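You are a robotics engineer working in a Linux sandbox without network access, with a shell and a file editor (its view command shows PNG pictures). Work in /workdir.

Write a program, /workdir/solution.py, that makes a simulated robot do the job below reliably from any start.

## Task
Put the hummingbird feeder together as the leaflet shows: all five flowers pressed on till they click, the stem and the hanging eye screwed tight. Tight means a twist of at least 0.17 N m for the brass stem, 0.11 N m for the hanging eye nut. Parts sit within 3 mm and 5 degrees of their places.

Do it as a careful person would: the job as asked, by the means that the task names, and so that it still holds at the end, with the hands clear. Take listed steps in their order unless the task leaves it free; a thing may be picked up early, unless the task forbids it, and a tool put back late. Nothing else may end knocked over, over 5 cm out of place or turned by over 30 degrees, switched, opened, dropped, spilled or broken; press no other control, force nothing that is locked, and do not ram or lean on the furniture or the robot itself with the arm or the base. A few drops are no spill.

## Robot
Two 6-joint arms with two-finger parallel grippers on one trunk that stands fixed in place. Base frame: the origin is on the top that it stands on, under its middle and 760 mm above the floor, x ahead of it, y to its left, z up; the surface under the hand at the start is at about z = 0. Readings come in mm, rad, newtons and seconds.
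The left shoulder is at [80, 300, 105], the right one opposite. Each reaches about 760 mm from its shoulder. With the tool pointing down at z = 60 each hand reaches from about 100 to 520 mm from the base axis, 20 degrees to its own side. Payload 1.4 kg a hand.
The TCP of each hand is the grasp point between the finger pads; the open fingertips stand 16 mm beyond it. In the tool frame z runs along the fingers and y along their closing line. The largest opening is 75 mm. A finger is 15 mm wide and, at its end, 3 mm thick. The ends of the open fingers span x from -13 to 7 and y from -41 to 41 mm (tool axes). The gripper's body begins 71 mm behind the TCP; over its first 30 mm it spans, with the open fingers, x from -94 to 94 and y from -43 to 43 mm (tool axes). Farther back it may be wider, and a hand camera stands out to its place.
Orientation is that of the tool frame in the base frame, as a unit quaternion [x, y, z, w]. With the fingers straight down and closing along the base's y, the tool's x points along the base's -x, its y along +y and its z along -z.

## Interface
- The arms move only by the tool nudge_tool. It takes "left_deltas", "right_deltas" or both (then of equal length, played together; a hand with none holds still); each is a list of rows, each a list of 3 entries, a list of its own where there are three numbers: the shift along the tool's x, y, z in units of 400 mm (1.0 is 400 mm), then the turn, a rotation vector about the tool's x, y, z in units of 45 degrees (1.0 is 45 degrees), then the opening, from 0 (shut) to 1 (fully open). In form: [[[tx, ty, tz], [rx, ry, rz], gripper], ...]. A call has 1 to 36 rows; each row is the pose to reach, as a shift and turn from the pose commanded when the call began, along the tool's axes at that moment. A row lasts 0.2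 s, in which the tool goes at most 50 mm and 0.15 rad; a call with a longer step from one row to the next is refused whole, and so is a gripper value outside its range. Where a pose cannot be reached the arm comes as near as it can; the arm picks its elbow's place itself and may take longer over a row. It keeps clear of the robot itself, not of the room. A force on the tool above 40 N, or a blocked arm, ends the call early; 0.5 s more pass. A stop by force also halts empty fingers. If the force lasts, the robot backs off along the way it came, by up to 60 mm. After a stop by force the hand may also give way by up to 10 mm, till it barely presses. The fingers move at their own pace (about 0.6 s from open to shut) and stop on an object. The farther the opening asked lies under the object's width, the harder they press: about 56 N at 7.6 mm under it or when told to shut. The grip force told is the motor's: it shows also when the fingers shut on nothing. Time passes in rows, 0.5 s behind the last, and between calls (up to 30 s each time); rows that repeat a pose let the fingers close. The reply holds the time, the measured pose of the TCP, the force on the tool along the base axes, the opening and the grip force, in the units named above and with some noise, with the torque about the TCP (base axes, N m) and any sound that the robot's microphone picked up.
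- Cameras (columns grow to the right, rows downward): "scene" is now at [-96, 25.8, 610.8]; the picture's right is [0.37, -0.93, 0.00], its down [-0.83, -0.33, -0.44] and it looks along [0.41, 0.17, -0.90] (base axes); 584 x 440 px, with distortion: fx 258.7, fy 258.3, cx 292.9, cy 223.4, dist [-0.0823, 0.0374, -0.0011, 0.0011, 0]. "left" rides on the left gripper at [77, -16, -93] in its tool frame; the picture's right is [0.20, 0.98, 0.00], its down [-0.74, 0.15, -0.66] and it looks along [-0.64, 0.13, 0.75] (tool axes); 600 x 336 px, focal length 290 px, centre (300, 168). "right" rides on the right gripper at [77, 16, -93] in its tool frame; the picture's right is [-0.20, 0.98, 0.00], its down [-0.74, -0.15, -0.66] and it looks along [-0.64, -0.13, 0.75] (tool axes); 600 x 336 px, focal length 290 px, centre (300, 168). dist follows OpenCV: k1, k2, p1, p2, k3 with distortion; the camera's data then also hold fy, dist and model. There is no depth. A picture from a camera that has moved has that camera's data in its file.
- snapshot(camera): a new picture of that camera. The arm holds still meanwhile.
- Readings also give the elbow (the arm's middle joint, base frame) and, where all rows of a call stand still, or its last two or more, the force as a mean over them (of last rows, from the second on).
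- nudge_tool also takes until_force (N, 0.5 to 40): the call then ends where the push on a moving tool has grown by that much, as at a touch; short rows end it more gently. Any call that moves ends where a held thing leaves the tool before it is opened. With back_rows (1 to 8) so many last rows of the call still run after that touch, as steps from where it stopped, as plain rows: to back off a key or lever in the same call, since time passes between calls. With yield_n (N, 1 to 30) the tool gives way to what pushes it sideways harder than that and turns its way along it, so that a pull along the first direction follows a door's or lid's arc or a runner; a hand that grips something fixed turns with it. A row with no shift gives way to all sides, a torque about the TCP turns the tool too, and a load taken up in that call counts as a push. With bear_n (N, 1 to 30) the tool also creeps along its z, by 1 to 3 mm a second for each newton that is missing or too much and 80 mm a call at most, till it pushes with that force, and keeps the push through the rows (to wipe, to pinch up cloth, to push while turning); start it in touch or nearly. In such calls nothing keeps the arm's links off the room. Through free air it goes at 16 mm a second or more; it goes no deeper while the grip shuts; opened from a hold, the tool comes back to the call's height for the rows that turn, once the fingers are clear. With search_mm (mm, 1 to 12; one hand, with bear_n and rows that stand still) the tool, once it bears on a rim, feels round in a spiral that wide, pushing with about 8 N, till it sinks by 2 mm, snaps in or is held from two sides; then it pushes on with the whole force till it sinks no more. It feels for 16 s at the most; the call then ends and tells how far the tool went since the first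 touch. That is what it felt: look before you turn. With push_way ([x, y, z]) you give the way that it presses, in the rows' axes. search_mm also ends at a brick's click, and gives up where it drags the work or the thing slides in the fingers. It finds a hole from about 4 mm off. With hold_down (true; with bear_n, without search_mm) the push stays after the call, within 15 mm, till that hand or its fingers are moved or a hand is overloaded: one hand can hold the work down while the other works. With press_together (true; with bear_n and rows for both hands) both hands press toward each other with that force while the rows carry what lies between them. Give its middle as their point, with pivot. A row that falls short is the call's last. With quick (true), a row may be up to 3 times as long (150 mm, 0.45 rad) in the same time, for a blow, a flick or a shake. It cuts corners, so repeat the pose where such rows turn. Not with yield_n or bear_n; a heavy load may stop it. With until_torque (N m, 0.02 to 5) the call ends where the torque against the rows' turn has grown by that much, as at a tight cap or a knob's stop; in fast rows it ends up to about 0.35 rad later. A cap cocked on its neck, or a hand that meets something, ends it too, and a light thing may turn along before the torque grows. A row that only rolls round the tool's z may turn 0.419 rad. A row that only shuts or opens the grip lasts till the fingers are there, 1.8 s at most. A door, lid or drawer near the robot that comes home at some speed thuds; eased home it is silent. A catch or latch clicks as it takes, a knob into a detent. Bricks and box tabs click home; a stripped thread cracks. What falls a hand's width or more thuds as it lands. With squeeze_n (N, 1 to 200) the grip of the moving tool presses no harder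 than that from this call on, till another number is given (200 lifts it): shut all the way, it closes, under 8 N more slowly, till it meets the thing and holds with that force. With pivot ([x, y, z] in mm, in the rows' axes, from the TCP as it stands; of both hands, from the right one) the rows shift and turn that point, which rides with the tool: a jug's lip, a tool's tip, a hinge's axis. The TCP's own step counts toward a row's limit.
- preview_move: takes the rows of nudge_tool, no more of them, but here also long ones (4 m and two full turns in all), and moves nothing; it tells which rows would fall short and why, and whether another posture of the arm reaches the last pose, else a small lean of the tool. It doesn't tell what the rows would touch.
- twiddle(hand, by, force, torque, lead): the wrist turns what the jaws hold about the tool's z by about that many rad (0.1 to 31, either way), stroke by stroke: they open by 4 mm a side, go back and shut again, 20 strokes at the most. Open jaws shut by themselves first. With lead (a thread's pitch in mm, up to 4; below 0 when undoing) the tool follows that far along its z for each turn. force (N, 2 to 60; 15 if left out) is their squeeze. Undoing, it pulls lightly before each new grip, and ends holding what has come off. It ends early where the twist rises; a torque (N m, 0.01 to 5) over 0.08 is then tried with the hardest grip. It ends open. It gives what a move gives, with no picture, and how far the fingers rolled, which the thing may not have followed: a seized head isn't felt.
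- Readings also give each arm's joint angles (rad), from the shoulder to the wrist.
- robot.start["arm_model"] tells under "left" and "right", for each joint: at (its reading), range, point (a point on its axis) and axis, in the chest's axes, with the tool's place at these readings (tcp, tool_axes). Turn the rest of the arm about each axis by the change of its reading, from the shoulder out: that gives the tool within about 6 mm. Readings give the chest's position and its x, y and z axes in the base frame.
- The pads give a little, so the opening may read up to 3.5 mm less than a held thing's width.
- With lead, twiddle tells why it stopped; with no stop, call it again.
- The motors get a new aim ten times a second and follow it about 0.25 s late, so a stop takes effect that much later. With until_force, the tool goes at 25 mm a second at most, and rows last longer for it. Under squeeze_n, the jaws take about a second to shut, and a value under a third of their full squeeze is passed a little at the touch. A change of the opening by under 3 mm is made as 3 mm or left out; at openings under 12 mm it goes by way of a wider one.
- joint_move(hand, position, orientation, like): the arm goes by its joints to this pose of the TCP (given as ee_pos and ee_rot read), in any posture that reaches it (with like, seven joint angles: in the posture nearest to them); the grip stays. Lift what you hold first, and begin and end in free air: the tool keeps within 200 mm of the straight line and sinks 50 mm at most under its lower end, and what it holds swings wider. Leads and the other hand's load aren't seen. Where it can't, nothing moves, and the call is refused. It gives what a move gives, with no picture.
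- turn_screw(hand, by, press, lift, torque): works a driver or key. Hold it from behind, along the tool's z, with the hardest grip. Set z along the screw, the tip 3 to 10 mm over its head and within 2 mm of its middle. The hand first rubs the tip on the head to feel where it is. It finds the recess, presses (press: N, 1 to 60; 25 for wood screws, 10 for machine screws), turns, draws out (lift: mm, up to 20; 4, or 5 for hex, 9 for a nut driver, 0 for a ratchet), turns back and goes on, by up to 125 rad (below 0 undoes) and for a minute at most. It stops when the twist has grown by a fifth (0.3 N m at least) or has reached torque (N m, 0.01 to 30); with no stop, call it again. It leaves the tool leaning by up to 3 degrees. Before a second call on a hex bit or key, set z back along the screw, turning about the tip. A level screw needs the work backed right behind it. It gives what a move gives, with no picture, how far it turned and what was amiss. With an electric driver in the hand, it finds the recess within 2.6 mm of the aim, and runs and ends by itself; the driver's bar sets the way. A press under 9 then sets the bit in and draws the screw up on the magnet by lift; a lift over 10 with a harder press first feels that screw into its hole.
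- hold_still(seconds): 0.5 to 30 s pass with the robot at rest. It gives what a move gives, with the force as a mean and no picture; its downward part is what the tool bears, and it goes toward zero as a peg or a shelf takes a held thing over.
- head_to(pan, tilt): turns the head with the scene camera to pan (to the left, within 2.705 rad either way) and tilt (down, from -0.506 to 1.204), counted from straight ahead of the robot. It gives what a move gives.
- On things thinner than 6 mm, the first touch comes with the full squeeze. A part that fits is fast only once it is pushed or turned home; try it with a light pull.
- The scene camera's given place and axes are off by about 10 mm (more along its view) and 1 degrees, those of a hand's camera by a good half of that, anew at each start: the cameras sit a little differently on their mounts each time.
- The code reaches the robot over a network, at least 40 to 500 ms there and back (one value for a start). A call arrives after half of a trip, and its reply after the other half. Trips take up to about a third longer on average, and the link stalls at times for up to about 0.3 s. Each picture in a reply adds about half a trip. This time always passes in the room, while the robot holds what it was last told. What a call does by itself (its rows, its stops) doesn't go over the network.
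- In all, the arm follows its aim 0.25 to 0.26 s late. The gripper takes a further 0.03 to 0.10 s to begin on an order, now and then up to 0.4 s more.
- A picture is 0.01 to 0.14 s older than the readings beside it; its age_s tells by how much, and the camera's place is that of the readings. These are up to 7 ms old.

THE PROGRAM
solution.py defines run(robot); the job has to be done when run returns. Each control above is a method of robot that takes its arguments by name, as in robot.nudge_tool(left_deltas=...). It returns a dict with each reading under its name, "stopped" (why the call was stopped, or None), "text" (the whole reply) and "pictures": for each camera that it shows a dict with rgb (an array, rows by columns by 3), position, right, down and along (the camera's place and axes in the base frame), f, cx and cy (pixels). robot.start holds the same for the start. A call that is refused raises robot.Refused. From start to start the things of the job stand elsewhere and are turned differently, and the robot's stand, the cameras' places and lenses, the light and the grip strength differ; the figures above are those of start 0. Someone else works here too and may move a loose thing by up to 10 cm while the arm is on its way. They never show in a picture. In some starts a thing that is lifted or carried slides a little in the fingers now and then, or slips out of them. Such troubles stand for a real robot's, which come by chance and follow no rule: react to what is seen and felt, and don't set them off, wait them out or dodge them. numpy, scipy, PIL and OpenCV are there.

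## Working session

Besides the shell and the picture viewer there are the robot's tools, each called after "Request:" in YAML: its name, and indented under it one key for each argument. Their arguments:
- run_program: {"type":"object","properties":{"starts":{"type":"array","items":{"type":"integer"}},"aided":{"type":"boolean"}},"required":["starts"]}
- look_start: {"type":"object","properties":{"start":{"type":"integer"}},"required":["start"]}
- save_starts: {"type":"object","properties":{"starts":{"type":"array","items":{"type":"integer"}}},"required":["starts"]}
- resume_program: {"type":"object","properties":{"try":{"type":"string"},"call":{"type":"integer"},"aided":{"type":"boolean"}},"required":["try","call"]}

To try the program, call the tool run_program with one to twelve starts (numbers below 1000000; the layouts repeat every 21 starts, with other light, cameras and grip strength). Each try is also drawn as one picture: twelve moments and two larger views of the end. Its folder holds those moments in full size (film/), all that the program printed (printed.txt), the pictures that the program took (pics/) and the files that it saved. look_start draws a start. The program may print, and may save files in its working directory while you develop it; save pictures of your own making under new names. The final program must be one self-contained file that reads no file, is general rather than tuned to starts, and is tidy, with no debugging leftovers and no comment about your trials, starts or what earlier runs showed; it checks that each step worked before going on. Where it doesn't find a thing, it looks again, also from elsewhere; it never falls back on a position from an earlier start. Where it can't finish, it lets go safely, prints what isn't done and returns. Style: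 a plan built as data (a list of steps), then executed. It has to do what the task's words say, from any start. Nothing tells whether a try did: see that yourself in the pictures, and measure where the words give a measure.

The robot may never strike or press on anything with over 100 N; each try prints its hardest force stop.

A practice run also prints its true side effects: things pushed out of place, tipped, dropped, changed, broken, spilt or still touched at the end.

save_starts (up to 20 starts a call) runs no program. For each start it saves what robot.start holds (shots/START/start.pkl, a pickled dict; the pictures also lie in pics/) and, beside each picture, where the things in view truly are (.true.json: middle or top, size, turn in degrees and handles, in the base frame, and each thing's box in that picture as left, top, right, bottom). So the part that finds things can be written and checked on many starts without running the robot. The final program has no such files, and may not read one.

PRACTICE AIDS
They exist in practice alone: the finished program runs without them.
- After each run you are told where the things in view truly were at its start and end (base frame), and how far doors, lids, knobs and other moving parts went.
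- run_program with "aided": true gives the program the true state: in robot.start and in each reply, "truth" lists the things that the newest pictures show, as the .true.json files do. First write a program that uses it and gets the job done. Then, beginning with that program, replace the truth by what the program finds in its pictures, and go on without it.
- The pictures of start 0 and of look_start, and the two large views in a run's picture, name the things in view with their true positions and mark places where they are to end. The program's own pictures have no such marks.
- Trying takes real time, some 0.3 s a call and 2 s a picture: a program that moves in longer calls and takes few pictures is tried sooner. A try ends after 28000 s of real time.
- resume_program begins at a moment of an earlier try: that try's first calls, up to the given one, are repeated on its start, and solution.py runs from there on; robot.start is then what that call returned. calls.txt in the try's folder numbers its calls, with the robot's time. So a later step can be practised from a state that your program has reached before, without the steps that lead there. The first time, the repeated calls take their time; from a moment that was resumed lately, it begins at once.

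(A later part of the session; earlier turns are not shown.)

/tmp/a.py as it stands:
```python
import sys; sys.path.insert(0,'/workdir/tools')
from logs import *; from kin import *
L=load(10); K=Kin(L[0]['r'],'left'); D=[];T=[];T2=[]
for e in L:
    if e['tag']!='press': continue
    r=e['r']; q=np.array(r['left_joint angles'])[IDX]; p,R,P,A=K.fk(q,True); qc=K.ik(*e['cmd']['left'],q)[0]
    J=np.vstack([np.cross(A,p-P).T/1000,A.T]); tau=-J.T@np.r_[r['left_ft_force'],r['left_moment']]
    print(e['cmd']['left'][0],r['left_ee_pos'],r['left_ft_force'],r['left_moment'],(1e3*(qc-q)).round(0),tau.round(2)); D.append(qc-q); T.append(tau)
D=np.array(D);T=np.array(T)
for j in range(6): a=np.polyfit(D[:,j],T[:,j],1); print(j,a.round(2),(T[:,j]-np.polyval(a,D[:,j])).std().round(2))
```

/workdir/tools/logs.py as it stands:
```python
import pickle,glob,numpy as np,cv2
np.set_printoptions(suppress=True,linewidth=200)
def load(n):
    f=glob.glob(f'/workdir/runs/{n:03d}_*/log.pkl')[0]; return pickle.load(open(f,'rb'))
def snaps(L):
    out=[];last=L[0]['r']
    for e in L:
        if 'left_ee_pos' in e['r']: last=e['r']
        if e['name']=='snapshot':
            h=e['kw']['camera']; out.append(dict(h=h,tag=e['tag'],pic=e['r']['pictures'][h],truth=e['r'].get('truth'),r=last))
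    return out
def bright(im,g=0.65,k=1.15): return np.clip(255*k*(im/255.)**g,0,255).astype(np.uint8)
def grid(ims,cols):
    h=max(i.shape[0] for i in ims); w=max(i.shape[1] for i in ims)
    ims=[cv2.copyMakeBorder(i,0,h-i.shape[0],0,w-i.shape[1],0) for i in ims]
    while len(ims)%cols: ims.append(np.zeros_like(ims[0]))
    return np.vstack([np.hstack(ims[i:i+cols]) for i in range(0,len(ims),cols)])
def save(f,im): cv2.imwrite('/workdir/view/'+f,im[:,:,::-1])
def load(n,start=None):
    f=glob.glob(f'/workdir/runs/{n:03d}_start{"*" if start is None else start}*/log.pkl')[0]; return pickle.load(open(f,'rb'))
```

Request:
run_program:
  starts: [7]
  aided: true

```text
start 7: the program ran to its end; ended at 60 s after 44 calls; force stops 0; side effects: none; picture: runs/010_start7/film.png
truly, at the start (base frame, mm): feeder basin middle [344.0, -86.0, 35.0], turned -89.0 degrees; feeder cover middle [321.0, 417.0, 15.0], turned -97.0 degrees; ant moat cup middle [400.0, 237.0, 18.0], turned -90.0 degrees; yellow flower port middle [268.0, 262.0, 13.0], turned 0.0 degrees; yellow flower port middle [268.0, 201.0, 13.0], turned 0.0 degrees; yellow flower port middle [268.0, 140.0, 13.0], turned 0.0 degrees; yellow flower port middle [328.0, 262.0, 13.0], turned 0.0 degrees; yellow flower port middle [328.0, 201.0, 13.0], turned 0.0 degrees; brass stem middle [400.0, 142.0, 53.0], turned 0.0 degrees; hanging eye nut middle [330.0, 140.0, 24.0], turned 0.0 degrees; cup of rice middle [340.0, -330.0, 26.0], turned 0.0 degrees; tray of feeder parts middle [340.0, 202.0, 8.0], turned -90.0 degrees; cream jug middle [500.0, -420.0, 73.0], turned -160.0 degrees; hummingbird feeder leaflet middle [589.0, 190.0, 133.0], turned -97.0 degrees; walnut middle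 [298.0, -459.0, 23.0], turned -150.0 degrees; walnut middle [334.0, -480.0, 23.0], turned 90.0 degrees
truly, at the end (base frame, mm): feeder basin middle [344.0, -86.0, 35.0], turned -89.0 degrees; feeder cover middle [321.0, 417.0, 15.0], turned -97.0 degrees; ant moat cup middle [400.0, 237.0, 18.0], turned -90.0 degrees; yellow flower port middle [268.0, 262.0, 13.0], turned 0.0 degrees; yellow flower port middle [268.0, 201.0, 13.0], turned 0.0 degrees; yellow flower port middle [268.0, 140.0, 13.0], turned 0.0 degrees; yellow flower port middle [328.0, 262.0, 13.0], turned 0.0 degrees; brass stem middle [400.0, 142.0, 53.0], turned 0.0 degrees; cup of rice middle [340.0, -330.0, 26.0], turned 0.0 degrees; cream jug middle [500.0, -420.0, 73.0], turned -160.0 degrees; walnut middle [298.0, -459.0, 23.0], turned -150.0 degrees; walnut middle [334.0, -480.0, 23.0], turned 90.0 degrees; tray of feeder parts middle [340.0, 202.0, 8.0], turned -90.0 degrees; nut bowl middle [310.0, -480.0, 21.0], turned 0.0 degrees; juice glass middle [592.0, -120.0, 54.0], turned -90.0 degrees; citrus press middle [593.0, -120.0, 111.0], turned -90.0 degrees
STOP uf stopped in row 10 (left hand): the force on the tool changed by as much as was asked; the commanded pose now lies on the row's line, as far along as the tool got stopped in row 10 (left hand): the force on the tool changed by as much as was asked; the commanded pose now lies on the row's line, as far along as the tool got
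[181.2, 38.2, 18.5] [0.2, -1.5, 1.0]
[180.8, 38.5, 18.5] [-0.2, 1.9, -0.2]
[181.9, 38.6, 17.2] [-1.8, -0.7, 16.0] 
[181.9, 38.6, 17.2] [-1.7, -0.5, 17.3]
[181.3, 40.3, 30.1] [-0.5, 0.6, -3.7] [181.2  38.2  58.5]
```

```bash
cd /workdir; python3 /tmp/a.py
```

```text
[180.  40.  25.] [179.7, 38.7, 28.7] [1.0, -0.3, 2.0] [-0.02, 0.08, 0.03] [  0.   6.  10. -10.   4. -12.] [ 0.26  0.57  0.6   0.07 -0.04  0.  ]
[180.  40.  20.] [179.3, 38.9, 23.8] [0.6, -0.4, 1.9] [0.03, 0.06, 0.06] [  0.   8.   8. -11.   4. -12.] [ 0.17  0.5   0.52  0.01 -0.01 -0.05]
[180.  40.  16.] [179.9, 38.0, 20.2] [0.1, 0.7, 1.4] [0.01, 0.05, 0.06] [  0.   7.  10. -12.   4. -12.] [ 0.17  0.29  0.04 -0.23 -0.02 -0.04]
[180.  40.  12.] [179.7, 38.4, 17.4] [0.8, 0.8, 4.0] [-0.08, 0.08, 0.07] [  0.   8.  12. -17.   4. -12.] [ 0.37  1.07  0.66 -0.23 -0.05 -0.02]
[180.  40.   8.] [180.1, 38.5, 17.2] [-0.2, 0.5, 5.6] [0.02, 0.06, 0.03] [  0.  14.  21. -30.   4. -12.] [ 0.04  1.41  0.83 -0.41  0.07 -0.03]
[180.  40.   4.] [179.8, 38.3, 17.1] [0.7, 0.0, 8.2] [0.08, 0.11, 0.09] [  0.  21.  29. -45.   4. -12.] [ 0.27  2.1   1.53 -0.4  -0.   -0.07]
[180.  40.   0.] [179.6, 38.2, 16.9] [0.5, -0.9, 10.5] [0.11, 0.05, 0.05] [ -1.  28.  37. -59.   4. -12.] [ 0.07  2.78  2.22 -0.32  0.04 -0.05]
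[180.  40.  -4.] [179.2, 37.9, 16.7] [2.0, -1.1, 13.2] [0.13, 0.14, 0.0] [ -1.  35.  46. -74.   4. -12.] [ 0.39  3.52  2.95 -0.29 -0.09  0.05]
[184.  40.  -4.] [180.8, 38.6, 16.7] [-0.2, -0.2, 13.3] [0.16, 0.01, 0.06] [ -7.  39.  37. -71.   4. -19.] [-0.02  3.42  2.39 -0.69  0.04 -0.07]
[176.  40.  -4.] [179.0, 37.9, 16.6] [1.9, -2.1, 14.0] [0.14, 0.11, 0.01] [  6.  34.  47. -69.  -0.   1.] [ 0.26  3.81  3.42 -0.1  -0.04  0.01]
[180.  44.  -4.] [180.5, 38.9, 16.8] [-0.7, -3.5, 13.8] [0.2, -0.02, 0.02] [ -3.  39.  42. -57.   2.  -8.] [-0.58  3.77  3.46 -0.01  0.3  -0.12]
[180.  36.  -4.] [179.2, 37.9, 16.7] [-1.5, 3.6, 12.5] [0.0, 0.01, -0.01] [  3.  52.  21. -62.   2.   0.] [ 0.03  3.    1.05 -1.46  0.03  0.03]
[180.  40.  -4.] [179.7, 38.2, 16.7] [0.7, -2.8, 13.8] [0.15, 0.04, -0.01] [ -1.  40.  38. -67.   2.  -5.] [-0.16  3.79  3.44 -0.04  0.12 -0.03]
[180.  40.   4.] [179.6, 38.3, 17.1] [0.8, -0.7, 7.9] [0.09, 0.03, 0.02] [ -1.  28.  22. -36.   2.  -3.] [ 0.15  2.11  1.75 -0.18 -0.05 -0.01]
[180.  40.  12.] [179.7, 38.5, 17.5] [-0.1, 0.2, 2.7] [0.0, 0.0, 0.0] [-1. 15.  5. -8.  2. -3.] [-0.    0.7   0.44 -0.16  0.01  0.  ]
[180.  40.  20.] [178.5, 41.4, 19.1] [-1.3, 1.2, -0.6] [-0.04, -0.04, 0.02] [-1.  5. -9.  5.  2. -3.] [-0.17 -0.25 -0.62 -0.32  0.09 -0.04]
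[180.  40.  30.] [178.6, 41.9, 25.0] [-0.2, 1.4, -2.6] [-0.07, 0.0, -0.02] [  0.  -9. -13.   9.   2.  -3.] [ 0.09 -0.73 -0.87 -0.14 -0.05  0.04]
[180.  40.  25.] [180.4, 38.6, 29.4] [0.7, -0.8, 1.5] [0.05, 0.06, -0.02] [ 4.  9.  8. -7.  7.  5.] [ 0.07  0.41  0.64  0.19 -0.   -0.01]
[180.  40.  20.] [179.8, 39.5, 23.7] [0.4, 1.1, 1.4] [0.03, 0.05, -0.03] [ 4. 11.  3. -7.  7.  5.] [ 0.21  0.26  0.01 -0.24 -0.1   0.08]
[180.  40.  16.] [180.1, 38.9, 20.2] [0.3, -0.8, 2.0] [0.05, 0.05, 0.01] [ 4.  9.  6. -7.  7.  5.] [-0.01  0.54  0.7   0.15  0.05 -0.04]
[180.  40.  12.] [180.3, 38.5, 18.2] [1.1, -1.4, 5.4] [0.0, 0.05, 0.0] [  4.  12.  14. -16.   7.   5.] [ 0.12  1.58  1.86  0.43  0.03 -0.06]
[180.  40.   8.] [180.4, 38.5, 18.0] [1.0, -1.7, 7.7] [0.11, 0.09, -0.06] [  4.  17.  22. -32.   7.   5.] [-0.    2.09  2.35  0.38  0.08  0.  ]
[180.  40.   4.] [179.9, 38.2, 17.8] [1.0, -1.8, 10.9] [0.1, 0.12, 0.02] [  2.  24.  31. -49.   7.   5.] [ 0.07  2.95  3.13  0.41  0.14 -0.08]
[180.  40.   0.] [179.8, 38.3, 17.7] [0.4, -0.9, 14.0] [0.11, 0.09, -0.03] [  2.  38.  33. -58.   7.   5.] [-0.03  3.69  3.5   0.19  0.16  0.  ]
[180.  40.  -4.] [179.7, 38.2, 17.4] [0.1, 0.6, 16.6] [0.14, 0.11, 0.01] [  2.  45.  42. -73.   7.   5.] [ 0.11  4.23  3.57 -0.19  0.12  0.03]
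[184.  40.  -4.] [181.3, 39.0, 17.3] [-1.8, -0.2, 16.3] [0.2, 0.0, 0.03] [ -5.  49.  35. -72.   8.  -0.] [-0.46  4.13  3.44 -0.23  0.34 -0.01]
[176.  40.  -4.] [179.3, 38.0, 17.3] [2.6, -0.3, 15.2] [0.15, 0.12, -0.02] [  9.  47.  42. -62.   4.  20.] [ 0.63  4.01  3.93  0.29 -0.22  0.02]
[180.  44.  -4.] [181.1, 39.1, 17.3] [-1.4, 0.1, 15.7] [0.23, 0.03, 0.03] [ -2.  47.  39. -57.   4.   3.] [-0.32  3.91  3.29 -0.24  0.25  0.01]
[180.  36.  -4.] [179.8, 38.2, 17.3] [-1.8, 6.2, 14.5] [-0.02, -0.02, 0.03] [  4.  61.  22. -64.   5.  13.] [ 0.3   3.35  1.23 -1.43 -0.08  0.23]
[180.  40.  -4.] [180.3, 38.4, 17.2] [-0.3, 2.2, 15.4] [0.13, 0.03, 0.04] [ -0.  48.  37. -68.   4.   9.] [ 0.23  3.8   2.78 -0.54 -0.03  0.07]
[180.  40.   4.] [180.5, 38.6, 17.6] [-0.6, 0.9, 9.1] [0.12, -0.02, -0.02] [  2.  35.  19. -35.   4.   9.] [-0.07  2.24  1.69 -0.29  0.03  0.08]
[180.  40.  12.] [180.7, 39.1, 18.3] [-1.2, 1.6, 2.5] [-0.03, -0.02, -0.01] [ 2. 23.  1. -2.  4.  9.] [-0.13  0.54 -0.06 -0.43  0.08  0.07]
[180.  40.  20.] [179.1, 42.9, 19.7] [-1.2, 2.6, -2.0] [-0.03, -0.01, -0.02] [  2.  10. -11.   2.   4.   9.] [-0.02 -0.74 -1.43 -0.68 -0.02  0.13]
[180.  40.  30.] [178.4, 42.5, 26.5] [0.0, 1.8, -2.0] [-0.09, 0.03, -0.06] [ -0.  -5. -10.   4.   4.   9.] [ 0.15 -0.59 -0.95 -0.33 -0.08  0.12]
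0 [43.48  0.02] 0.19
1 [82.25 -0.04] 0.68
2 [82.01 -0.1 ] 0.47
3 [ 2.83 -0.12] 0.41
4 [11.75 -0.02] 0.11
5 [4.53 0.01] 0.05
```

```bash
cd /workdir; ls; ls tools runs view | head -100; cat tools/kin.py; cat tools/dev.py
```

```text
pics
runs
shots
solution.py
start0
tools
view
runs:
002_start1
004_start7
005_start7
006_start7
007_start12
007_start7
008_start7
009_start7
010_start7

tools:
__pycache__
ba1.py
ba2.py
ba3.py
ba4.py
ba5.py
dev.py
feat.py
fing.py
fing2.py
kin.py
logs.py
mont.py
overview.py

view:
a.png
b.png
ov0.png
ov1.png
ov2.png
ov3.png
import numpy as np, pickle
from scipy.spatial.transform import Rotation as Rot
from scipy.optimize import least_squares
DOWN=np.array([[-1.,0,0],[0,1,0],[0,0,-1]])
IDX=[0,1,3,4,5,6]
class Kin:
    def __init__(s,start,h):
        m=start['arm_model'][h]
        s.at=np.array(m['at'])[IDX]; s.rng=np.array(m['range'])[IDX]
        c=np.array([0,0,105.])
        s.pt=np.array(m['point'])[IDX]+c; s.ax=np.array(m['axis'])[IDX]; s.ax/=np.linalg.norm(s.ax,axis=1)[:,None]
        s.tcp=np.array(m['tcp'])+c; s.R=Rot.from_matrix(np.array(m['tool_axes']).T).as_matrix()
    def fk(s,q,full=False):
        R=np.eye(3); t=np.zeros(3); P=[];A=[]
        for i in range(6):
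            P.append(R@s.pt[i]+t); A.append(R@s.ax[i])
            Ri=Rot.from_rotvec(s.ax[i]*(q[i]-s.at[i])).as_matrix()
            t=t+R@(s.pt[i]-Ri@s.pt[i]); R=R@Ri
        if full: return R@s.tcp+t,R@s.R,np.array(P),np.array(A)
        return R@s.tcp+t,R@s.R
    def ik(s,p,R,q0=None):
        q=s.at.copy() if q0 is None else np.array(q0,float)
        for it in range(60):
            pp,RR,P,A=s.fk(q,True)
            e=np.r_[p-pp,200*Rot.from_matrix(R@RR.T).as_rotvec()]
            if np.abs(e).max()<0.01: break
            J=np.vstack([np.cross(A,pp-P).T,200*A.T])
            dq=np.linalg.solve(J.T@J+25*np.eye(6),J.T@e)
            q=q+dq*min(1,0.4/np.abs(dq).max())
        return q,np.abs(e).max(),np.minimum(q-s.rng[:,0],s.rng[:,1]-q).min()
def Rx(a): return Rot.from_euler('x',a,degrees=True).as_matrix()
def Ry(a): return Rot.from_euler('y',a,degrees=True).as_matrix()
def Rz(a): return Rot.from_euler('z',a,degrees=True).as_matrix()
if __name__=='__main__':
    d=pickle.load(open('/workdir/shots/0/start.pkl','rb'))
    k=Kin(d,'left')
    print(k.fk(np.array([0.017, 0.278, 1.344, 1.529, 1.566, 0.019])))
    print(k.fk(np.array([0,0,np.pi/2,0,np.pi/2,0]),True))
    for tilt in (0,-15,-30,-45,15):
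      print('tilt',tilt)
      for r in range(80,660,40):
        zs=[z for z in range(0,460,10) if (lambda o:o[1]<0.1 and o[2]>0)(k.ik(np.array([60+r,300,z]),Ry(tilt)@DOWN))]
        print('  r',r,(min(zs),max(zs)) if zs else None,end='')
      print()
import numpy as np, pickle, time, copy
from scipy.spatial.transform import Rotation as Rot
from kin import Kin, DOWN, Rx, Ry, Rz
class Dev:
    def __init__(s,robot):
        s.robot=robot; s.r=robot.start; s.log=[]; s.rec('start',{},robot.start)
        s.cmd={h:s.pose(h) for h in('left','right')}; s.g={h:s.r[h+'_opening']/75 for h in('left','right')}
        s.g={h:min(1,v) for h,v in s.g.items()}
        s.kin={h:Kin(robot.start,h) for h in('left','right')} if 'arm_model' in robot.start else None
    def rec(s,name,kw,r,tag=None):
        s.log.append(dict(name=name,kw=kw,r=r,tag=tag,cmd=copy.deepcopy(getattr(s,'cmd',None))))
    def save(s): pickle.dump(s.log,open('log.pkl','wb'))
    def call(s,name,tag=None,**kw):
        r=getattr(s.robot,name)(**kw)
        if 'left_ee_pos' in r: s.r=r
        s.rec(name,kw,r,tag); return r
    def pose(s,h): return np.array(s.r[h+'_ee_pos']), Rot.from_quat(s.r[h+'_ee_rot']).as_matrix()
    def rows(s,h,poses,g=None):
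        p0,R0=s.cmd[h]; g=s.g[h] if g is None else g
        return [[[float(v) for v in R0.T@(p-p0)/400],[float(v) for v in Rot.from_matrix(R0.T@R).as_rotvec()/(np.pi/4)],float(g)] for p,R in poses]
    def go(s,h,p,R=None,g=None,step=25,hold=1,tag=None,rstep=0.1,**kw):
        p0,R0=s.cmd[h]; p=np.array(p,float); R=R0 if R is None else R
        w=Rot.from_matrix(R0.T@R).as_rotvec()
        n=int(min(36-hold,max(1,np.ceil(np.linalg.norm(p-p0)/step),np.ceil(np.linalg.norm(w)/rstep))))
        poses=[(p0+(p-p0)*(i+1)/n,R0@Rot.from_rotvec(w*(i+1)/n).as_matrix()) for i in range(n)]+[(p,R)]*hold
        rows=s.rows(h,poses,g)
        if g is not None: s.g[h]=g
        s.cmd[h]=(p,R)
        r=s.call('nudge_tool',tag=tag,**{h+'_deltas':rows},**kw)
        if r['stopped'] or 'out of reach' in r['text']:
            s.cmd[h]=s.pose(h); print('STOP',tag,r['stopped'],s.extra(r))
        return r
    def extra(s,r):
        keys=('time:','left_','right_','chest','head pan','left joints allow','right joints allow','truth')
        return ' | '.join(l for l in r['text'].split('\n') if not l.startswith(keys))[:600]
    def snap(s,cam,tag=None): return s.call('snapshot',tag=tag,camera=cam)
    def look(s,h,target,dist,az,tilt,roll=0,tag=None,off=0):
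        """camera axis at target; tool azimuth az, tilt"""
        R=Rz(az)@Ry(-tilt)@DOWN@Rz(roll); sg=-1 if h=='left' else 1
        c=np.array([77,16*sg,-93.]); a=np.array([-0.64,-0.13*sg,0.75]); dn=np.array([-0.74,-0.15*sg,-0.66]); a=a-off*dn; a/=np.linalg.norm(a)
        p=np.array(target,float)-R@(c+dist*a)
        q,e,m=s.kin[h].ik(p,R)
        if e>0.1 or m<0: print('unreachable',tag,p.round(),round(e,1),round(m,3)); return None
        s.go(h,p,R,tag=tag); return s.snap(h,tag)
```

```bash
cd /workdir; cat tools/logs.py tools/feat.py tools/fing.py tools/fing2.py; cat solution.py
```

```text
import pickle,glob,numpy as np,cv2
np.set_printoptions(suppress=True,linewidth=200)
def load(n):
    f=glob.glob(f'/workdir/runs/{n:03d}_*/log.pkl')[0]; return pickle.load(open(f,'rb'))
def snaps(L):
    out=[];last=L[0]['r']
    for e in L:
        if 'left_ee_pos' in e['r']: last=e['r']
        if e['name']=='snapshot':
            h=e['kw']['camera']; out.append(dict(h=h,tag=e['tag'],pic=e['r']['pictures'][h],truth=e['r'].get('truth'),r=last))
    return out
def bright(im,g=0.65,k=1.15): return np.clip(255*k*(im/255.)**g,0,255).astype(np.uint8)
def grid(ims,cols):
    h=max(i.shape[0] for i in ims); w=max(i.shape[1] for i in ims)
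    ims=[cv2.copyMakeBorder(i,0,h-i.shape[0],0,w-i.shape[1],0) for i in ims]
    while len(ims)%cols: ims.append(np.zeros_like(ims[0]))
    return np.vstack([np.hstack(ims[i:i+cols]) for i in range(0,len(ims),cols)])
def save(f,im): cv2.imwrite('/workdir/view/'+f,im[:,:,::-1])
def load(n,start=None):
    f=glob.glob(f'/workdir/runs/{n:03d}_start{"*" if start is None else start}*/log.pkl')[0]; return pickle.load(open(f,'rb'))
import numpy as np, cv2
from scipy import ndimage as ndi
def lin(rgb): return (rgb.astype(np.float32)/255)**2.2
def flower_centres(rgb):
    f=cv2.GaussianBlur(rgb.astype(np.float32),(0,0),0.6); R,G,B=f[...,0]+1,f[...,1],f[...,2]
    g=G/R; b=B/R
    yellow=(g>0.62)&(g<1.0)&(b<0.42)&(R>50)
    orange=(g>0.25)&(g<0.6)&(b<0.42)&(R>40)
    lab,n=ndi.label(orange); out=[]
    for i,sl in enumerate(ndi.find_objects(lab)):
        y0,y1,x0,x1=sl[0].start-4,sl[0].stop+4,sl[1].start-4,sl[1].stop+4
        if y0<0 or x0<0 or y1>rgb.shape[0] or x1>rgb.shape[1]: continue
        m=lab[y0:y1,x0:x1]==i+1
        if m.sum()<12: continue
        d=ndi.distance_transform_edt(~m); ring=(d>1.5)&(d<=3)
        if yellow[y0:y1,x0:x1][ring].mean()<0.8: continue
        gg=g[y0:y1,x0:x1]; hi=np.median(gg[ring]); lo=np.percentile(gg[m],25)
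        w=np.clip((hi-gg)/(hi-lo),0,1)*(d<=2); w=np.clip((w-0.15)/0.7,0,1)
        yy,xx=np.mgrid[y0:y1,x0:x1]
        out.append(((xx*w).sum()/w.sum(),(yy*w).sum()/w.sum(),w.sum()))
    return np.array(out).reshape(-1,3)
def cover_dots(rgb):
    f=cv2.GaussianBlur(rgb.astype(np.float32),(0,0),0.5); R,G,B=f[...,0]+1,f[...,1],f[...,2]
    red=(G/R<0.6)&(B/R<0.6)&(R>25)&(np.abs(G-B)<0.15*R)
    red=ndi.binary_fill_holes(red); red=ndi.binary_erosion(red,iterations=2)
    c=R-(G+B)/2; bg=cv2.medianBlur(np.clip(c,0,255).astype(np.uint8),21).astype(np.float32)+1
    lab,n=ndi.label((c<0.45*bg)&red); out=[]
    for i,sl in enumerate(ndi.find_objects(lab)):
        y0,y1,x0,x1=sl[0].start-4,sl[0].stop+4,sl[1].start-4,sl[1].stop+4
        if y0<0 or x0<0 or y1>rgb.shape[0] or x1>rgb.shape[1]: continue
        m=lab[y0:y1,x0:x1]==i+1
        if not 4<=m.sum()<400: continue
        d=ndi.distance_transform_edt(~m); ring=(d>1)&(d<=2.3)
        cc=c[y0:y1,x0:x1]; hi=np.median(cc[ring]); lo=np.percentile(cc[m],20)
        w=np.clip((hi-cc)/(hi-lo),0,1)*(d<=1.5); w=np.clip((w-0.2)/0.6,0,1)
        yy,xx=np.mgrid[y0:y1,x0:x1]
        out.append(((xx*w).sum()/w.sum(),(yy*w).sum()/w.sum(),w.sum()))
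    return np.array(out).reshape(-1,3)
def campose(pic): return np.array(pic['position'],float), np.array([pic['right'],pic['down'],pic['along']],float).T
def proj(c,R,X,f=290.2):
    Y=(np.asarray(X,float)-c)@R
    return np.stack([300+f*Y[...,0]/Y[...,2],168+f*Y[...,1]/Y[...,2]],-1)
import sys; sys.path.insert(0,'/workdir/tools')
from ba4 import *
def sample(img,P): return cv2.remap(img,P[...,0].astype(np.float32),P[...,1].astype(np.float32),cv2.INTER_LINEAR,borderMode=cv2.BORDER_REPLICATE)
def edges(img,P,N,reach):
    t=np.arange(-reach-1,reach+1.01,0.5); v=sample(img,P[:,None]+N[:,None]*t[None,:,None])
    g=v[:,2:]-v[:,:-2]; g=g[:,:-2]*.25+g[:,1:-1]*.5+g[:,2:]*.25; t=t[2:-2]; k=np.clip(g.argmax(1),1,len(t)-2); i=np.arange(len(P))
    a,b,c=g[i,k-1],g[i,k],g[i,k+1]; ok=(b>=a)&(b>=c)
    return t[k]+0.5*np.clip(0.5*(a-c)/np.minimum(a-2*b+c,-1e-9),-.5,.5),b*ok
def mount(pic,r,h):
    c,R=campose(pic); p=np.array(r[h+'_ee_pos']); T=Rot.from_quat(r[h+'_ee_rot']).as_matrix(); return T.T@(c-p),T.T@R
if __name__=='__main__':
    for h in ('left','right'):
        M=[]
        for s in range(21):
            d=pickle.load(open(f'shots/{s}/start.pkl','rb')); c,R=mount(d['pictures'][h],d,h); M.append(np.r_[c,R.T.ravel()])
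        M=np.array(M); print(h,M.mean(0).round(4),M.std(0).round(4))
    c=np.array([77,-16,-93.]); R=np.array([[0.20,0.98,0],[-.74,.15,-.66],[-.64,.13,.75]]).T
    S=snaps(load(6)); c,R=mount(S[0]['pic'],S[0]['r'],'left')
    def ray(x,y): return R@np.array([(599-x-299.5)/288.3,(335-y-167.5)/288.3,1])
    def z(x0,X,Y): return (x0+X/3.5-.36,Y/3.5-.36)
    for name,a,b,cl in (('tipout',z(90,420,643),z(370,642-560,752),z(220,1383-1120,697)),('knee',z(90,325,490),z(370,770-560,615),z(220,1336-1120,548))):
        A,B,C=ray(*a),ray(*b),ray(*cl)
        def f(p):
            P=[np.array([p[0],37.5+p[1],p[2]]),np.array([p[0],-37.5-p[1],p[2]]),np.array([p[0],p[1],p[2]])]
            return np.concatenate([np.cross(Q-c-[0,p[3],0],D/np.linalg.norm(D)) for Q,D in zip(P,(A,B,C))])
        r=least_squares(f,[7,3,10,0]); print(name,r.x.round(1),r.cost)
    for name,a,y in (('tipin',z(90,443,647),37.5),('tipfar',z(90,475,590),37.5),('far',z(90,518,0),39),('farmid',z(90,495,350),38)):
        D=ray(*a); print(name,(c+D*(y-c[1])/D[1]).round(1))
    D=ray(*z(90,0,120)); print('up',(c+D*(9-c[0])/D[0]).round(1))
import sys; sys.path.insert(0,'/workdir/tools')
from fing import *
CAM={'left':(np.array([77.4,-15.9,-92.6]),np.array([[0.2028,0.9792,0],[-.7383,.153,-.6569],[-.6433,.133,.754]]).T)}
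CAM['right']=(np.array([77.4,15.9,-92.6]),np.array([[-0.2028,0.9792,0],[-.7383,-.153,-.6569],[-.6433,-.133,.754]]).T)
# vertices: tip out, knee, upper out, tip in near, tip in far, far upper
V0=np.array([[7,1.5,12],[7,6.1,-14],[7,21,-50],[7,0,12],[-3.5,0,12],[-40,0.5,-31.]])
SEG=[(0,1,8),(1,2,10),(3,4,3),(4,5,14)]
def contour(V,w):
    P=[];D=[];sgn=[]
    for s in (1,-1):
        W=(V+[0,w/2,0])*[1,s,1]
        for k,(a,b,n) in enumerate(SEG):
            if k>=2 and w<60: continue
            if k==2 and False: continue
            t=(np.arange(n)+0.8)/(n+0.6); P.append(W[a]+t[:,None]*(W[b]-W[a])); D.append(np.tile((W[b]-W[a])*s*(1 if k<2 else -1),(n,1)))
    return np.concatenate(P),np.concatenate(D)
def pjm(P,h,m):
    c,R=CAM[h]; Y=((P-c)@R-m[:3])@Rot.from_rotvec(np.radians(m[3:6])).as_matrix()
    return np.array([299.5,167.5])+(290.2+m[6])*Y[:,:2]/Y[:,2:]
def normals(P,D,h,m):
    u=pjm(P,h,m); t=pjm(P+D*1e-3,h,m)-u; t/=np.linalg.norm(t,axis=1)[:,None]; return u,np.c_[t[:,1],-t[:,0]]*SG
SG=1
SIG=np.array([4,4,7,.6,.6,.6,2.])
def score(rgb): return np.log(cv2.GaussianBlur(rgb[...,0].astype(np.float32),(0,0),0.6)+25)
def fitmount(views,h,V):
    best=None; imgs=[score(rgb) for rgb,w in views]; C=[contour(V,w) for rgb,w in views]
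    sm=[cv2.GaussianBlur(i,(0,0),1.5) for i in imgs]
    for dz in np.arange(-20,21,4):
        m=np.zeros(7); m[2]=dz; UN=[normals(P,D,h,m) for P,D in C]; c,R=CAM[h]
        g=np.stack(np.meshgrid(np.arange(-12,12.1,1),np.arange(-12,12.1,1)),-1).reshape(-1,2); tot=0
        for im,(P,D),(u,n) in zip(sm,C,UN):
            z=((P-c)@R)[:,2]-dz; U=u[None]-g[:,None]*290/z[None,:,None]
            tot=tot+np.clip(sample(im,U+n*2)-sample(im,U-n*2),-.1,0.25).sum(1)
        k=tot.argmax()
        if best is None or tot[k]>best[0]: best=(tot[k],np.r_[g[k],dz,0,0,0,0])
    m=best[1]
    for reach in (6,4,2,2):
        T=[]
        for im,(P,D) in zip(imgs,C):
            u,n=normals(P,D,h,m); d,s=edges(im,u,n,reach); T.append((u+n*d[:,None],n,s>0.04))
        def res(m): return np.concatenate([((pjm(P,h,m)-t)*n).sum(1)*ok for (P,D),(t,n,ok) in zip(C,T)]+[0.3*m/SIG])
        m,r,H=lm(res,m,c=0.5,it=6)
    return m,T,np.median(np.abs(r[:-7]))
if __name__=='__main__':
    cams=[]
    for s in range(21):
        d=pickle.load(open(f'shots/{s}/start.pkl','rb'))
        for h in ('left','right'): cams.append((h,[(d['pictures'][h]['rgb'],75.)]))
    S=snaps(load(6))
    cams[14]=('left',[(s['pic']['rgb'],s['r']['left_opening']) for s in S[:6]]); cams[15]=('right',[(s['pic']['rgb'],s['r']['right_opening']) for s in S[6:10]])
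    V=V0.copy()
    P,D=contour(V,75); u,n=normals(P,D,'left',np.zeros(7))
    if n[0,0]<0: SG=-1
    for it in range(3):
        F=[fitmount(v,h,V) for h,v in cams]
        good=[k for k in range(42) if F[k][2]<0.6]
        print(len(good),np.round([f[2] for f in F],2))
        free=[(0,0),(0,1),(0,2),(1,0),(1,1),(1,2),(2,0),(2,1),(4,0),(5,0),(5,1)]
        def mk(x):
            W=V.copy()
            for k,(a,b) in enumerate(free): W[a,b]+=x[k]
            W[3,0]=W[0,0]; W[3,2]=W[4,2]=W[0,2]; return W
        def res(x):
            W=mk(x); out=[x[:11]*0.02]
            for i,k in enumerate(good):
                m=x[11+7*i:18+7*i]; h=cams[k][0]
                for (rgb,w),(t,n,ok) in zip(cams[k][1],F[k][1]):
                    P,D=contour(W,w); out.append(((pjm(P,h,m)-t)*n).sum(1)*ok)
                out.append(0.3*m/SIG)
            return np.concatenate(out)
        x,r,H=lm(res,np.r_[np.zeros(11),np.concatenate([F[k][0] for k in good])],c=0.4,it=5)
        V=mk(x); print(V.round(2).tolist()); M=x[11:].reshape(-1,7); print('mean',M.mean(0).round(2),'sd',M.std(0).round(2))
    F=[fitmount(v,h,V) for h,v in cams]; print(np.round([f[2] for f in F],2),F[14][0].round(2),F[15][0].round(2),F[24][0].round(2)); ims=[]
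    for k in (0,1,14,15,24,25):
        h,v=cams[k]; im=bright(v[0][0]).copy(); P,D=contour(V,75)
        for u in pjm(P,h,F[k][0]): cv2.circle(im,(round(u[0]),round(u[1])),1,(0,255,0))
        ims.append(im[::-1,::-1])
    save('a.png',grid(ims,3))
import sys; sys.path.insert(0,'/workdir/tools')
from dev import *
from kin import IDX
def run(robot):
    d=Dev(robot)
    try: main(d)
    finally: d.save()
def main(d):
    L='left'; K=d.kin[L]
    d.go(L,[220,250,140],DOWN)
    for tilt,az in ((0,-60),(12,0)):
        R0=Rz(az)@Ry(-tilt)@DOWN; p0=np.array([180,40,40.])
        d.go(L,p0+[0,0,60],R0,g=0)
        d.call('joint_move',hand=L,position=list(p0),orientation=[float(v) for v in Rot.from_matrix(R0).as_quat()],tag='jm'); d.cmd[L]=(p0,R0)
        for z in (25,20,16,12,8,4,0,-4): d.go(L,[180,40,z],hold=2,tag='press')
        for off in ([4,0,0],[-4,0,0],[0,4,0],[0,-4,0],[0,0,0]): d.go(L,np.array([180,40,-4])+off,hold=2,tag='press')
        for z in (4,12,20,30): d.go(L,[180,40,z],hold=2,tag='press')
    r=d.go(L,[180,40,0],step=2,until_force=6,tag='uf'); print(r['left_ee_pos'],r['left_ft_force'])
    r=d.go(L,d.cmd[L][0],hold=3,tag='still'); print(r['left_ee_pos'],r['left_ft_force'])
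    r=d.go(L,d.cmd[L][0],hold=10,bear_n=15,tag='bear'); print(r['left_ee_pos'],r['left_ft_force'],d.extra(r))
    r=d.go(L,d.cmd[L][0],hold=3,tag='still'); print(r['left_ee_pos'],r['left_ft_force'])
    r=d.go(L,d.cmd[L][0]+[0,0,40],hold=3,tag='up'); print(r['left_ee_pos'],r['left_ft_force'],d.cmd[L][0])
```

```bash
cd /workdir; cat tools/ba4.py tools/ba5.py; ls shots/7 shots/7/pics; cat shots/7/pics/*scene.true.json | head -c 5000
```

```text
import sys,warnings; sys.path.insert(0,'/workdir/tools'); warnings.simplefilter('ignore')
from ba2 import *
import ba2, feat
def dots2(rgb):
    f=rgb.astype(np.float32); R,G,B=f[...,0]+1,f[...,1],f[...,2]
    g=cv2.GaussianBlur(f,(0,0),1.0); red=(g[...,1]/(g[...,0]+1)<0.6)&(g[...,0]>25)&(np.abs(g[...,1]-g[...,2])<0.15*g[...,0])
    red=ndi.binary_erosion(ndi.binary_fill_holes(red),iterations=2)
    c=R-(G+B)/2; a=cv2.GaussianBlur(c,(0,0),1.2); b=cv2.GaussianBlur(c,(0,0),3.0)
    r=(b-a)/(b+8); pk=(r==ndi.maximum_filter(r,7))&(r>0.13)&red; out=[]
    for y,x in zip(*np.nonzero(pk)):
        if min(x,y,599-x,335-y)<6: continue
        w=np.clip(r[y-5:y+6,x-5:x+6]-0.4*r[y,x],0,None); lab,_=ndi.label(w>0); w=w*(lab==lab[5,5]); yy,xx=np.mgrid[y-5:y+6,x-5:x+6]
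        out.append(((xx*w).sum()/w.sum(),(yy*w).sum()/w.sum(),r[y,x]))
    return np.array(out).reshape(-1,3)
ba2.cover_dots=dots2
def lm(f,x,it=25,c=None):
    lam=1e-3
    def cost(r): return (r**2).sum() if c is None else (c*c*np.log1p((r/c)**2)).sum()
    r=f(x)
    for _ in range(it):
        J=np.stack([(f(x+1e-4*e)-r)/1e-4 for e in np.eye(len(x))],1); w=np.ones(len(r)) if c is None else 1/(1+(r/c)**2)
        H=J.T@(J*w[:,None]); g=J.T@(w*r)
        for k in range(8):
            xn=x-np.linalg.solve(H+lam*np.diag(np.diag(H))*1e-3+1e-12*np.eye(len(x)),g); rn=f(xn)
            if cost(rn)<cost(r): break
            lam*=10
        else: break
        done=cost(r)-cost(rn)<1e-5*cost(r); x,r=xn,rn; lam/=10
        if done: break
    return x,r,H
if __name__=='__main__':
  for run,st,th in ((7,7,[321,417,-97]),(7,12,[309,429,-101])):
    th=np.r_[th,51,20.5,18.5,np.zeros(10)]
    L=load(run,st); S=snaps(L)
    if st==7: S+=snaps(load(5))+snaps(load(6))
    V=collect2(S,th); K=Kin(L[0]['r'],'left')
    O={k:[] for k in 'c R P A q lev tau idx uv n'.split()}
    for n,v in enumerate(V):
        r=v['s']['r']; q=np.array(r['left_joint angles'])[IDX]; pp,RR,P,A=K.fk(q,True)
        J=np.vstack([np.cross(A,pp-P).T,A.T]); tau=J.T@np.r_[r['left_ft_force'],np.array(r['left_moment'])*1000]/1000
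        com=[None,(P[1]+P[2])/2,(P[2]+P[3])/2,P[4],P[5],P[5]+RR[:,2]*50]; mass=[0,1.2,1.0,.4,.4,.7]
        lev=np.array([sum(mass[j]*9.8e-3*-np.cross(A[i],com[j]-P[i])[2] for j in range(max(i,1),6)) for i in range(6)])
        for j,u in zip(v['idx'],v['uv']):
            for k,val in zip('c R P A q lev tau idx uv n'.split(),(v['c'],v['R'],P,A,q,lev,tau,j,u,n)): O[k].append(val)
    O={k:np.array(v) for k,v in O.items()}; pickle.dump((O,th,K),open(f'/tmp/O{st}.pkl','wb')); print(len(V),len(O['n']))
import sys; sys.path.insert(0,'/workdir/tools')
from ba4 import *
def rot(v,A,a): return v*np.cos(a)[:,None]+np.cross(A,v)*np.sin(a)[:,None]+A*((A*v).sum(1)*(1-np.cos(a)))[:,None]
PAR=dict(dq=(6,3.),cam=(3,8.),camr=(3,1.),base=(3,20.),baser=(3,1.),sag=(6,0.5),gain=(6,2.),tau=(6,0.5),f=(1,3.),cov=(3,0.4),dim=(3,1.),fl=(10,0.3))
for st in (7,12):
    O,th,K=pickle.load(open(f'/tmp/O{st}.pkl','rb'))
    for mode in ('dq','dq base','dq base sag','dq base tau','dq base sag tau','dq base sag tau baser','dq base sag tau gain'):
        names=mode.split()+['cam','camr','f','cov','dim','fl']; sig=np.concatenate([np.full(PAR[n][0],PAR[n][1]) for n in names])
        def unpack(x):
            p={n:np.zeros(PAR[n][0]) for n in PAR}; o=0
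            for n in names: p[n]=x[o:o+PAR[n][0]]; o+=PAR[n][0]
            return p
        def res(x):
            p=unpack(x); X=world(th+np.r_[p['cov'],p['dim'],p['fl']])[O['idx']]
            b=np.array([60,300,0]); X=(X-b-p['base'])@Rot.from_rotvec(np.radians(p['baser'])).as_matrix()+b
            dq=np.radians(p['dq']+p['sag']*O['lev']+p['tau']*np.tanh(O['tau']/np.array([.3,.5,.5,.1,.1,.05])))+p['gain']/100*(O['q']-K.at)
            for i in range(6): X=O['P'][:,i]+rot(X-O['P'][:,i],O['A'][:,i],-dq[:,i])
            Y=np.einsum('ni,nij->nj',X-O['c'],O['R']); Y=(Y-p['cam'])@Rot.from_rotvec(np.radians(p['camr'])).as_matrix()
            return np.r_[(np.array([299.5,167.5])+(290.2+p['f'])*Y[:,:2]/Y[:,2:]-O['uv']).ravel(),x/sig*0.5]
        x,r,H=lm(res,np.zeros(len(sig)),c=5); x,r,H=lm(res,x,c=1); p=unpack(x); e=np.abs(r[:-len(sig)])
        print(st,mode,'| med %.2f p90 %.2f'%(np.median(e),np.percentile(e,90)))
        if 'sag tau' in mode or mode=='dq base': print('    ',{n:p[n].round(2).tolist() for n in names if n!='fl'})
shots/7:
pics
start.pkl

shots/7/pics:
000_left.json
000_left.png
000_left.true.json
000_right.json
000_right.png
000_right.true.json
000_scene.json
000_scene.png
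000_scene.true.json
{"time_s": 0.0, "things": [{"name": "feeder basin", "centre": [344.0, -86.0, 35.0], "size": [148.0, 148.0, 69.0], "yaw": -89.0, "tilt": 0, "foot_top_z": [0.0, 69.0], "box": [366, 235, 422, 285]}, {"name": "feeder cover", "centre": [321.0, 417.0, 15.0], "size": [158.0, 158.0, 30.0], "yaw": -97.0, "tilt": 0, "foot_top_z": [0.0, 30.0], "box": [234, 195, 261, 234]}, {"name": "ant moat cup", "centre": [400.0, 237.0, 18.0], "size": [46.0, 44.0, 28.0], "yaw": -90.0, "tilt": 0, "foot_top_z": [4.0, 32.0], "box": [289, 204, 304, 218]}, {"name": "yellow flower port", "centre": [268.0, 262.0, 13.0], "size": [32.0, 32.0, 17.0], "yaw": 0.0, "tilt": 0, "foot_top_z": [4.0, 21.0], "box": [266, 234, 277, 245]}, {"name": "yellow flower port", "centre": [268.0, 201.0, 13.0], "size": [32.0, 32.0, 17.0], "yaw": 0.0, "tilt": 0, "foot_top_z": [4.0, 21.0], "box": [284, 241, 295, 251]}, {"name": "yellow flower port", "centre": [268.0, 140.0, 13.0], "size": [32.0, 32.0, 17.0], "yaw": 0.0, "tilt": 0, "foot_top_z": [4.0, 21.0], "box": [303, 248, 315, 259]}, {"name": "yellow flower port", "centre": [328.0, 262.0, 13.0], "size": [32.0, 32.0, 17.0], "yaw": 0.0, "tilt": 0, "foot_top_z": [4.0, 21.0], "box": [274, 220, 285, 230]}, {"name": "yellow flower port", "centre": [328.0, 201.0, 13.0], "size": [32.0, 32.0, 17.0], "yaw": 0.0, "tilt": 0, "foot_top_z": [4.0, 21.0], "box": [292, 226, 303, 236]}, {"name": "brass stem", "centre": [400.0, 142.0, 53.0], "size": [25.0, 25.0, 98.0], "yaw": 0.0, "tilt": 0, "foot_top_z": [4.0, 102.0], "box": [320, 202, 330, 226]}, {"name": "hanging eye nut", "centre": [330.0, 140.0, 24.0], "size": [26.0, 24.0, 41.0], "yaw": 0.0, "tilt": 0, "foot_top_z": [4.0, 45.0], "box": [313, 230, 321, 243]}, {"name": "cup of rice", "centre": [340.0, -330.0, 26.0], "size":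 [165.0, 78.0, 52.0], "yaw": 0.0, "tilt": 0, "foot_top_z": [0.0, 52.0], "handles": [[389.0, -330.0, 50.0]], "box": [465, 261, 511, 324]}, {"name": "tray of feeder parts", "centre": [340.0, 202.0, 8.0], "size": [210.0, 210.0, 16.0], "yaw": -90.0, "tilt": 0, "foot_top_z": [0.0, 16.0], "box": [255, 198, 341, 269]}, {"name": "cream jug", "centre": [500.0, -420.0, 73.0], "size": [173.0, 120.0, 145.0], "yaw": -160.0, "tilt": 0, "foot_top_z": [0.0, 145.0], "handles": [[424.0, -447.0, 80.0]], "box": [490, 211, 577, 280]}, {"name": "hummingbird feeder leaflet", "centre": [589.0, 190.0, 133.0], "size": [420.0, 193.0, 265.0], "yaw": -97.0, "tilt": 0, "foot_top_z": [0.0, 265.0], "box": [272, 96, 416, 223]}, {"name": "walnut", "centre": [298.0, -459.0, 23.0], "size": [40.0, 32.0, 32.0], "yaw": -150.0, "tilt": 0, "foot_top_z": [7.0, 39.0]}, {"name": "walnut", "centre": [334.0, -480.0, 23.0], "size": [40.0, 32.0, 32.0], "yaw": 90.0, "tilt": 0, "foot_top_z": [7.0, 39.0]}]}
```

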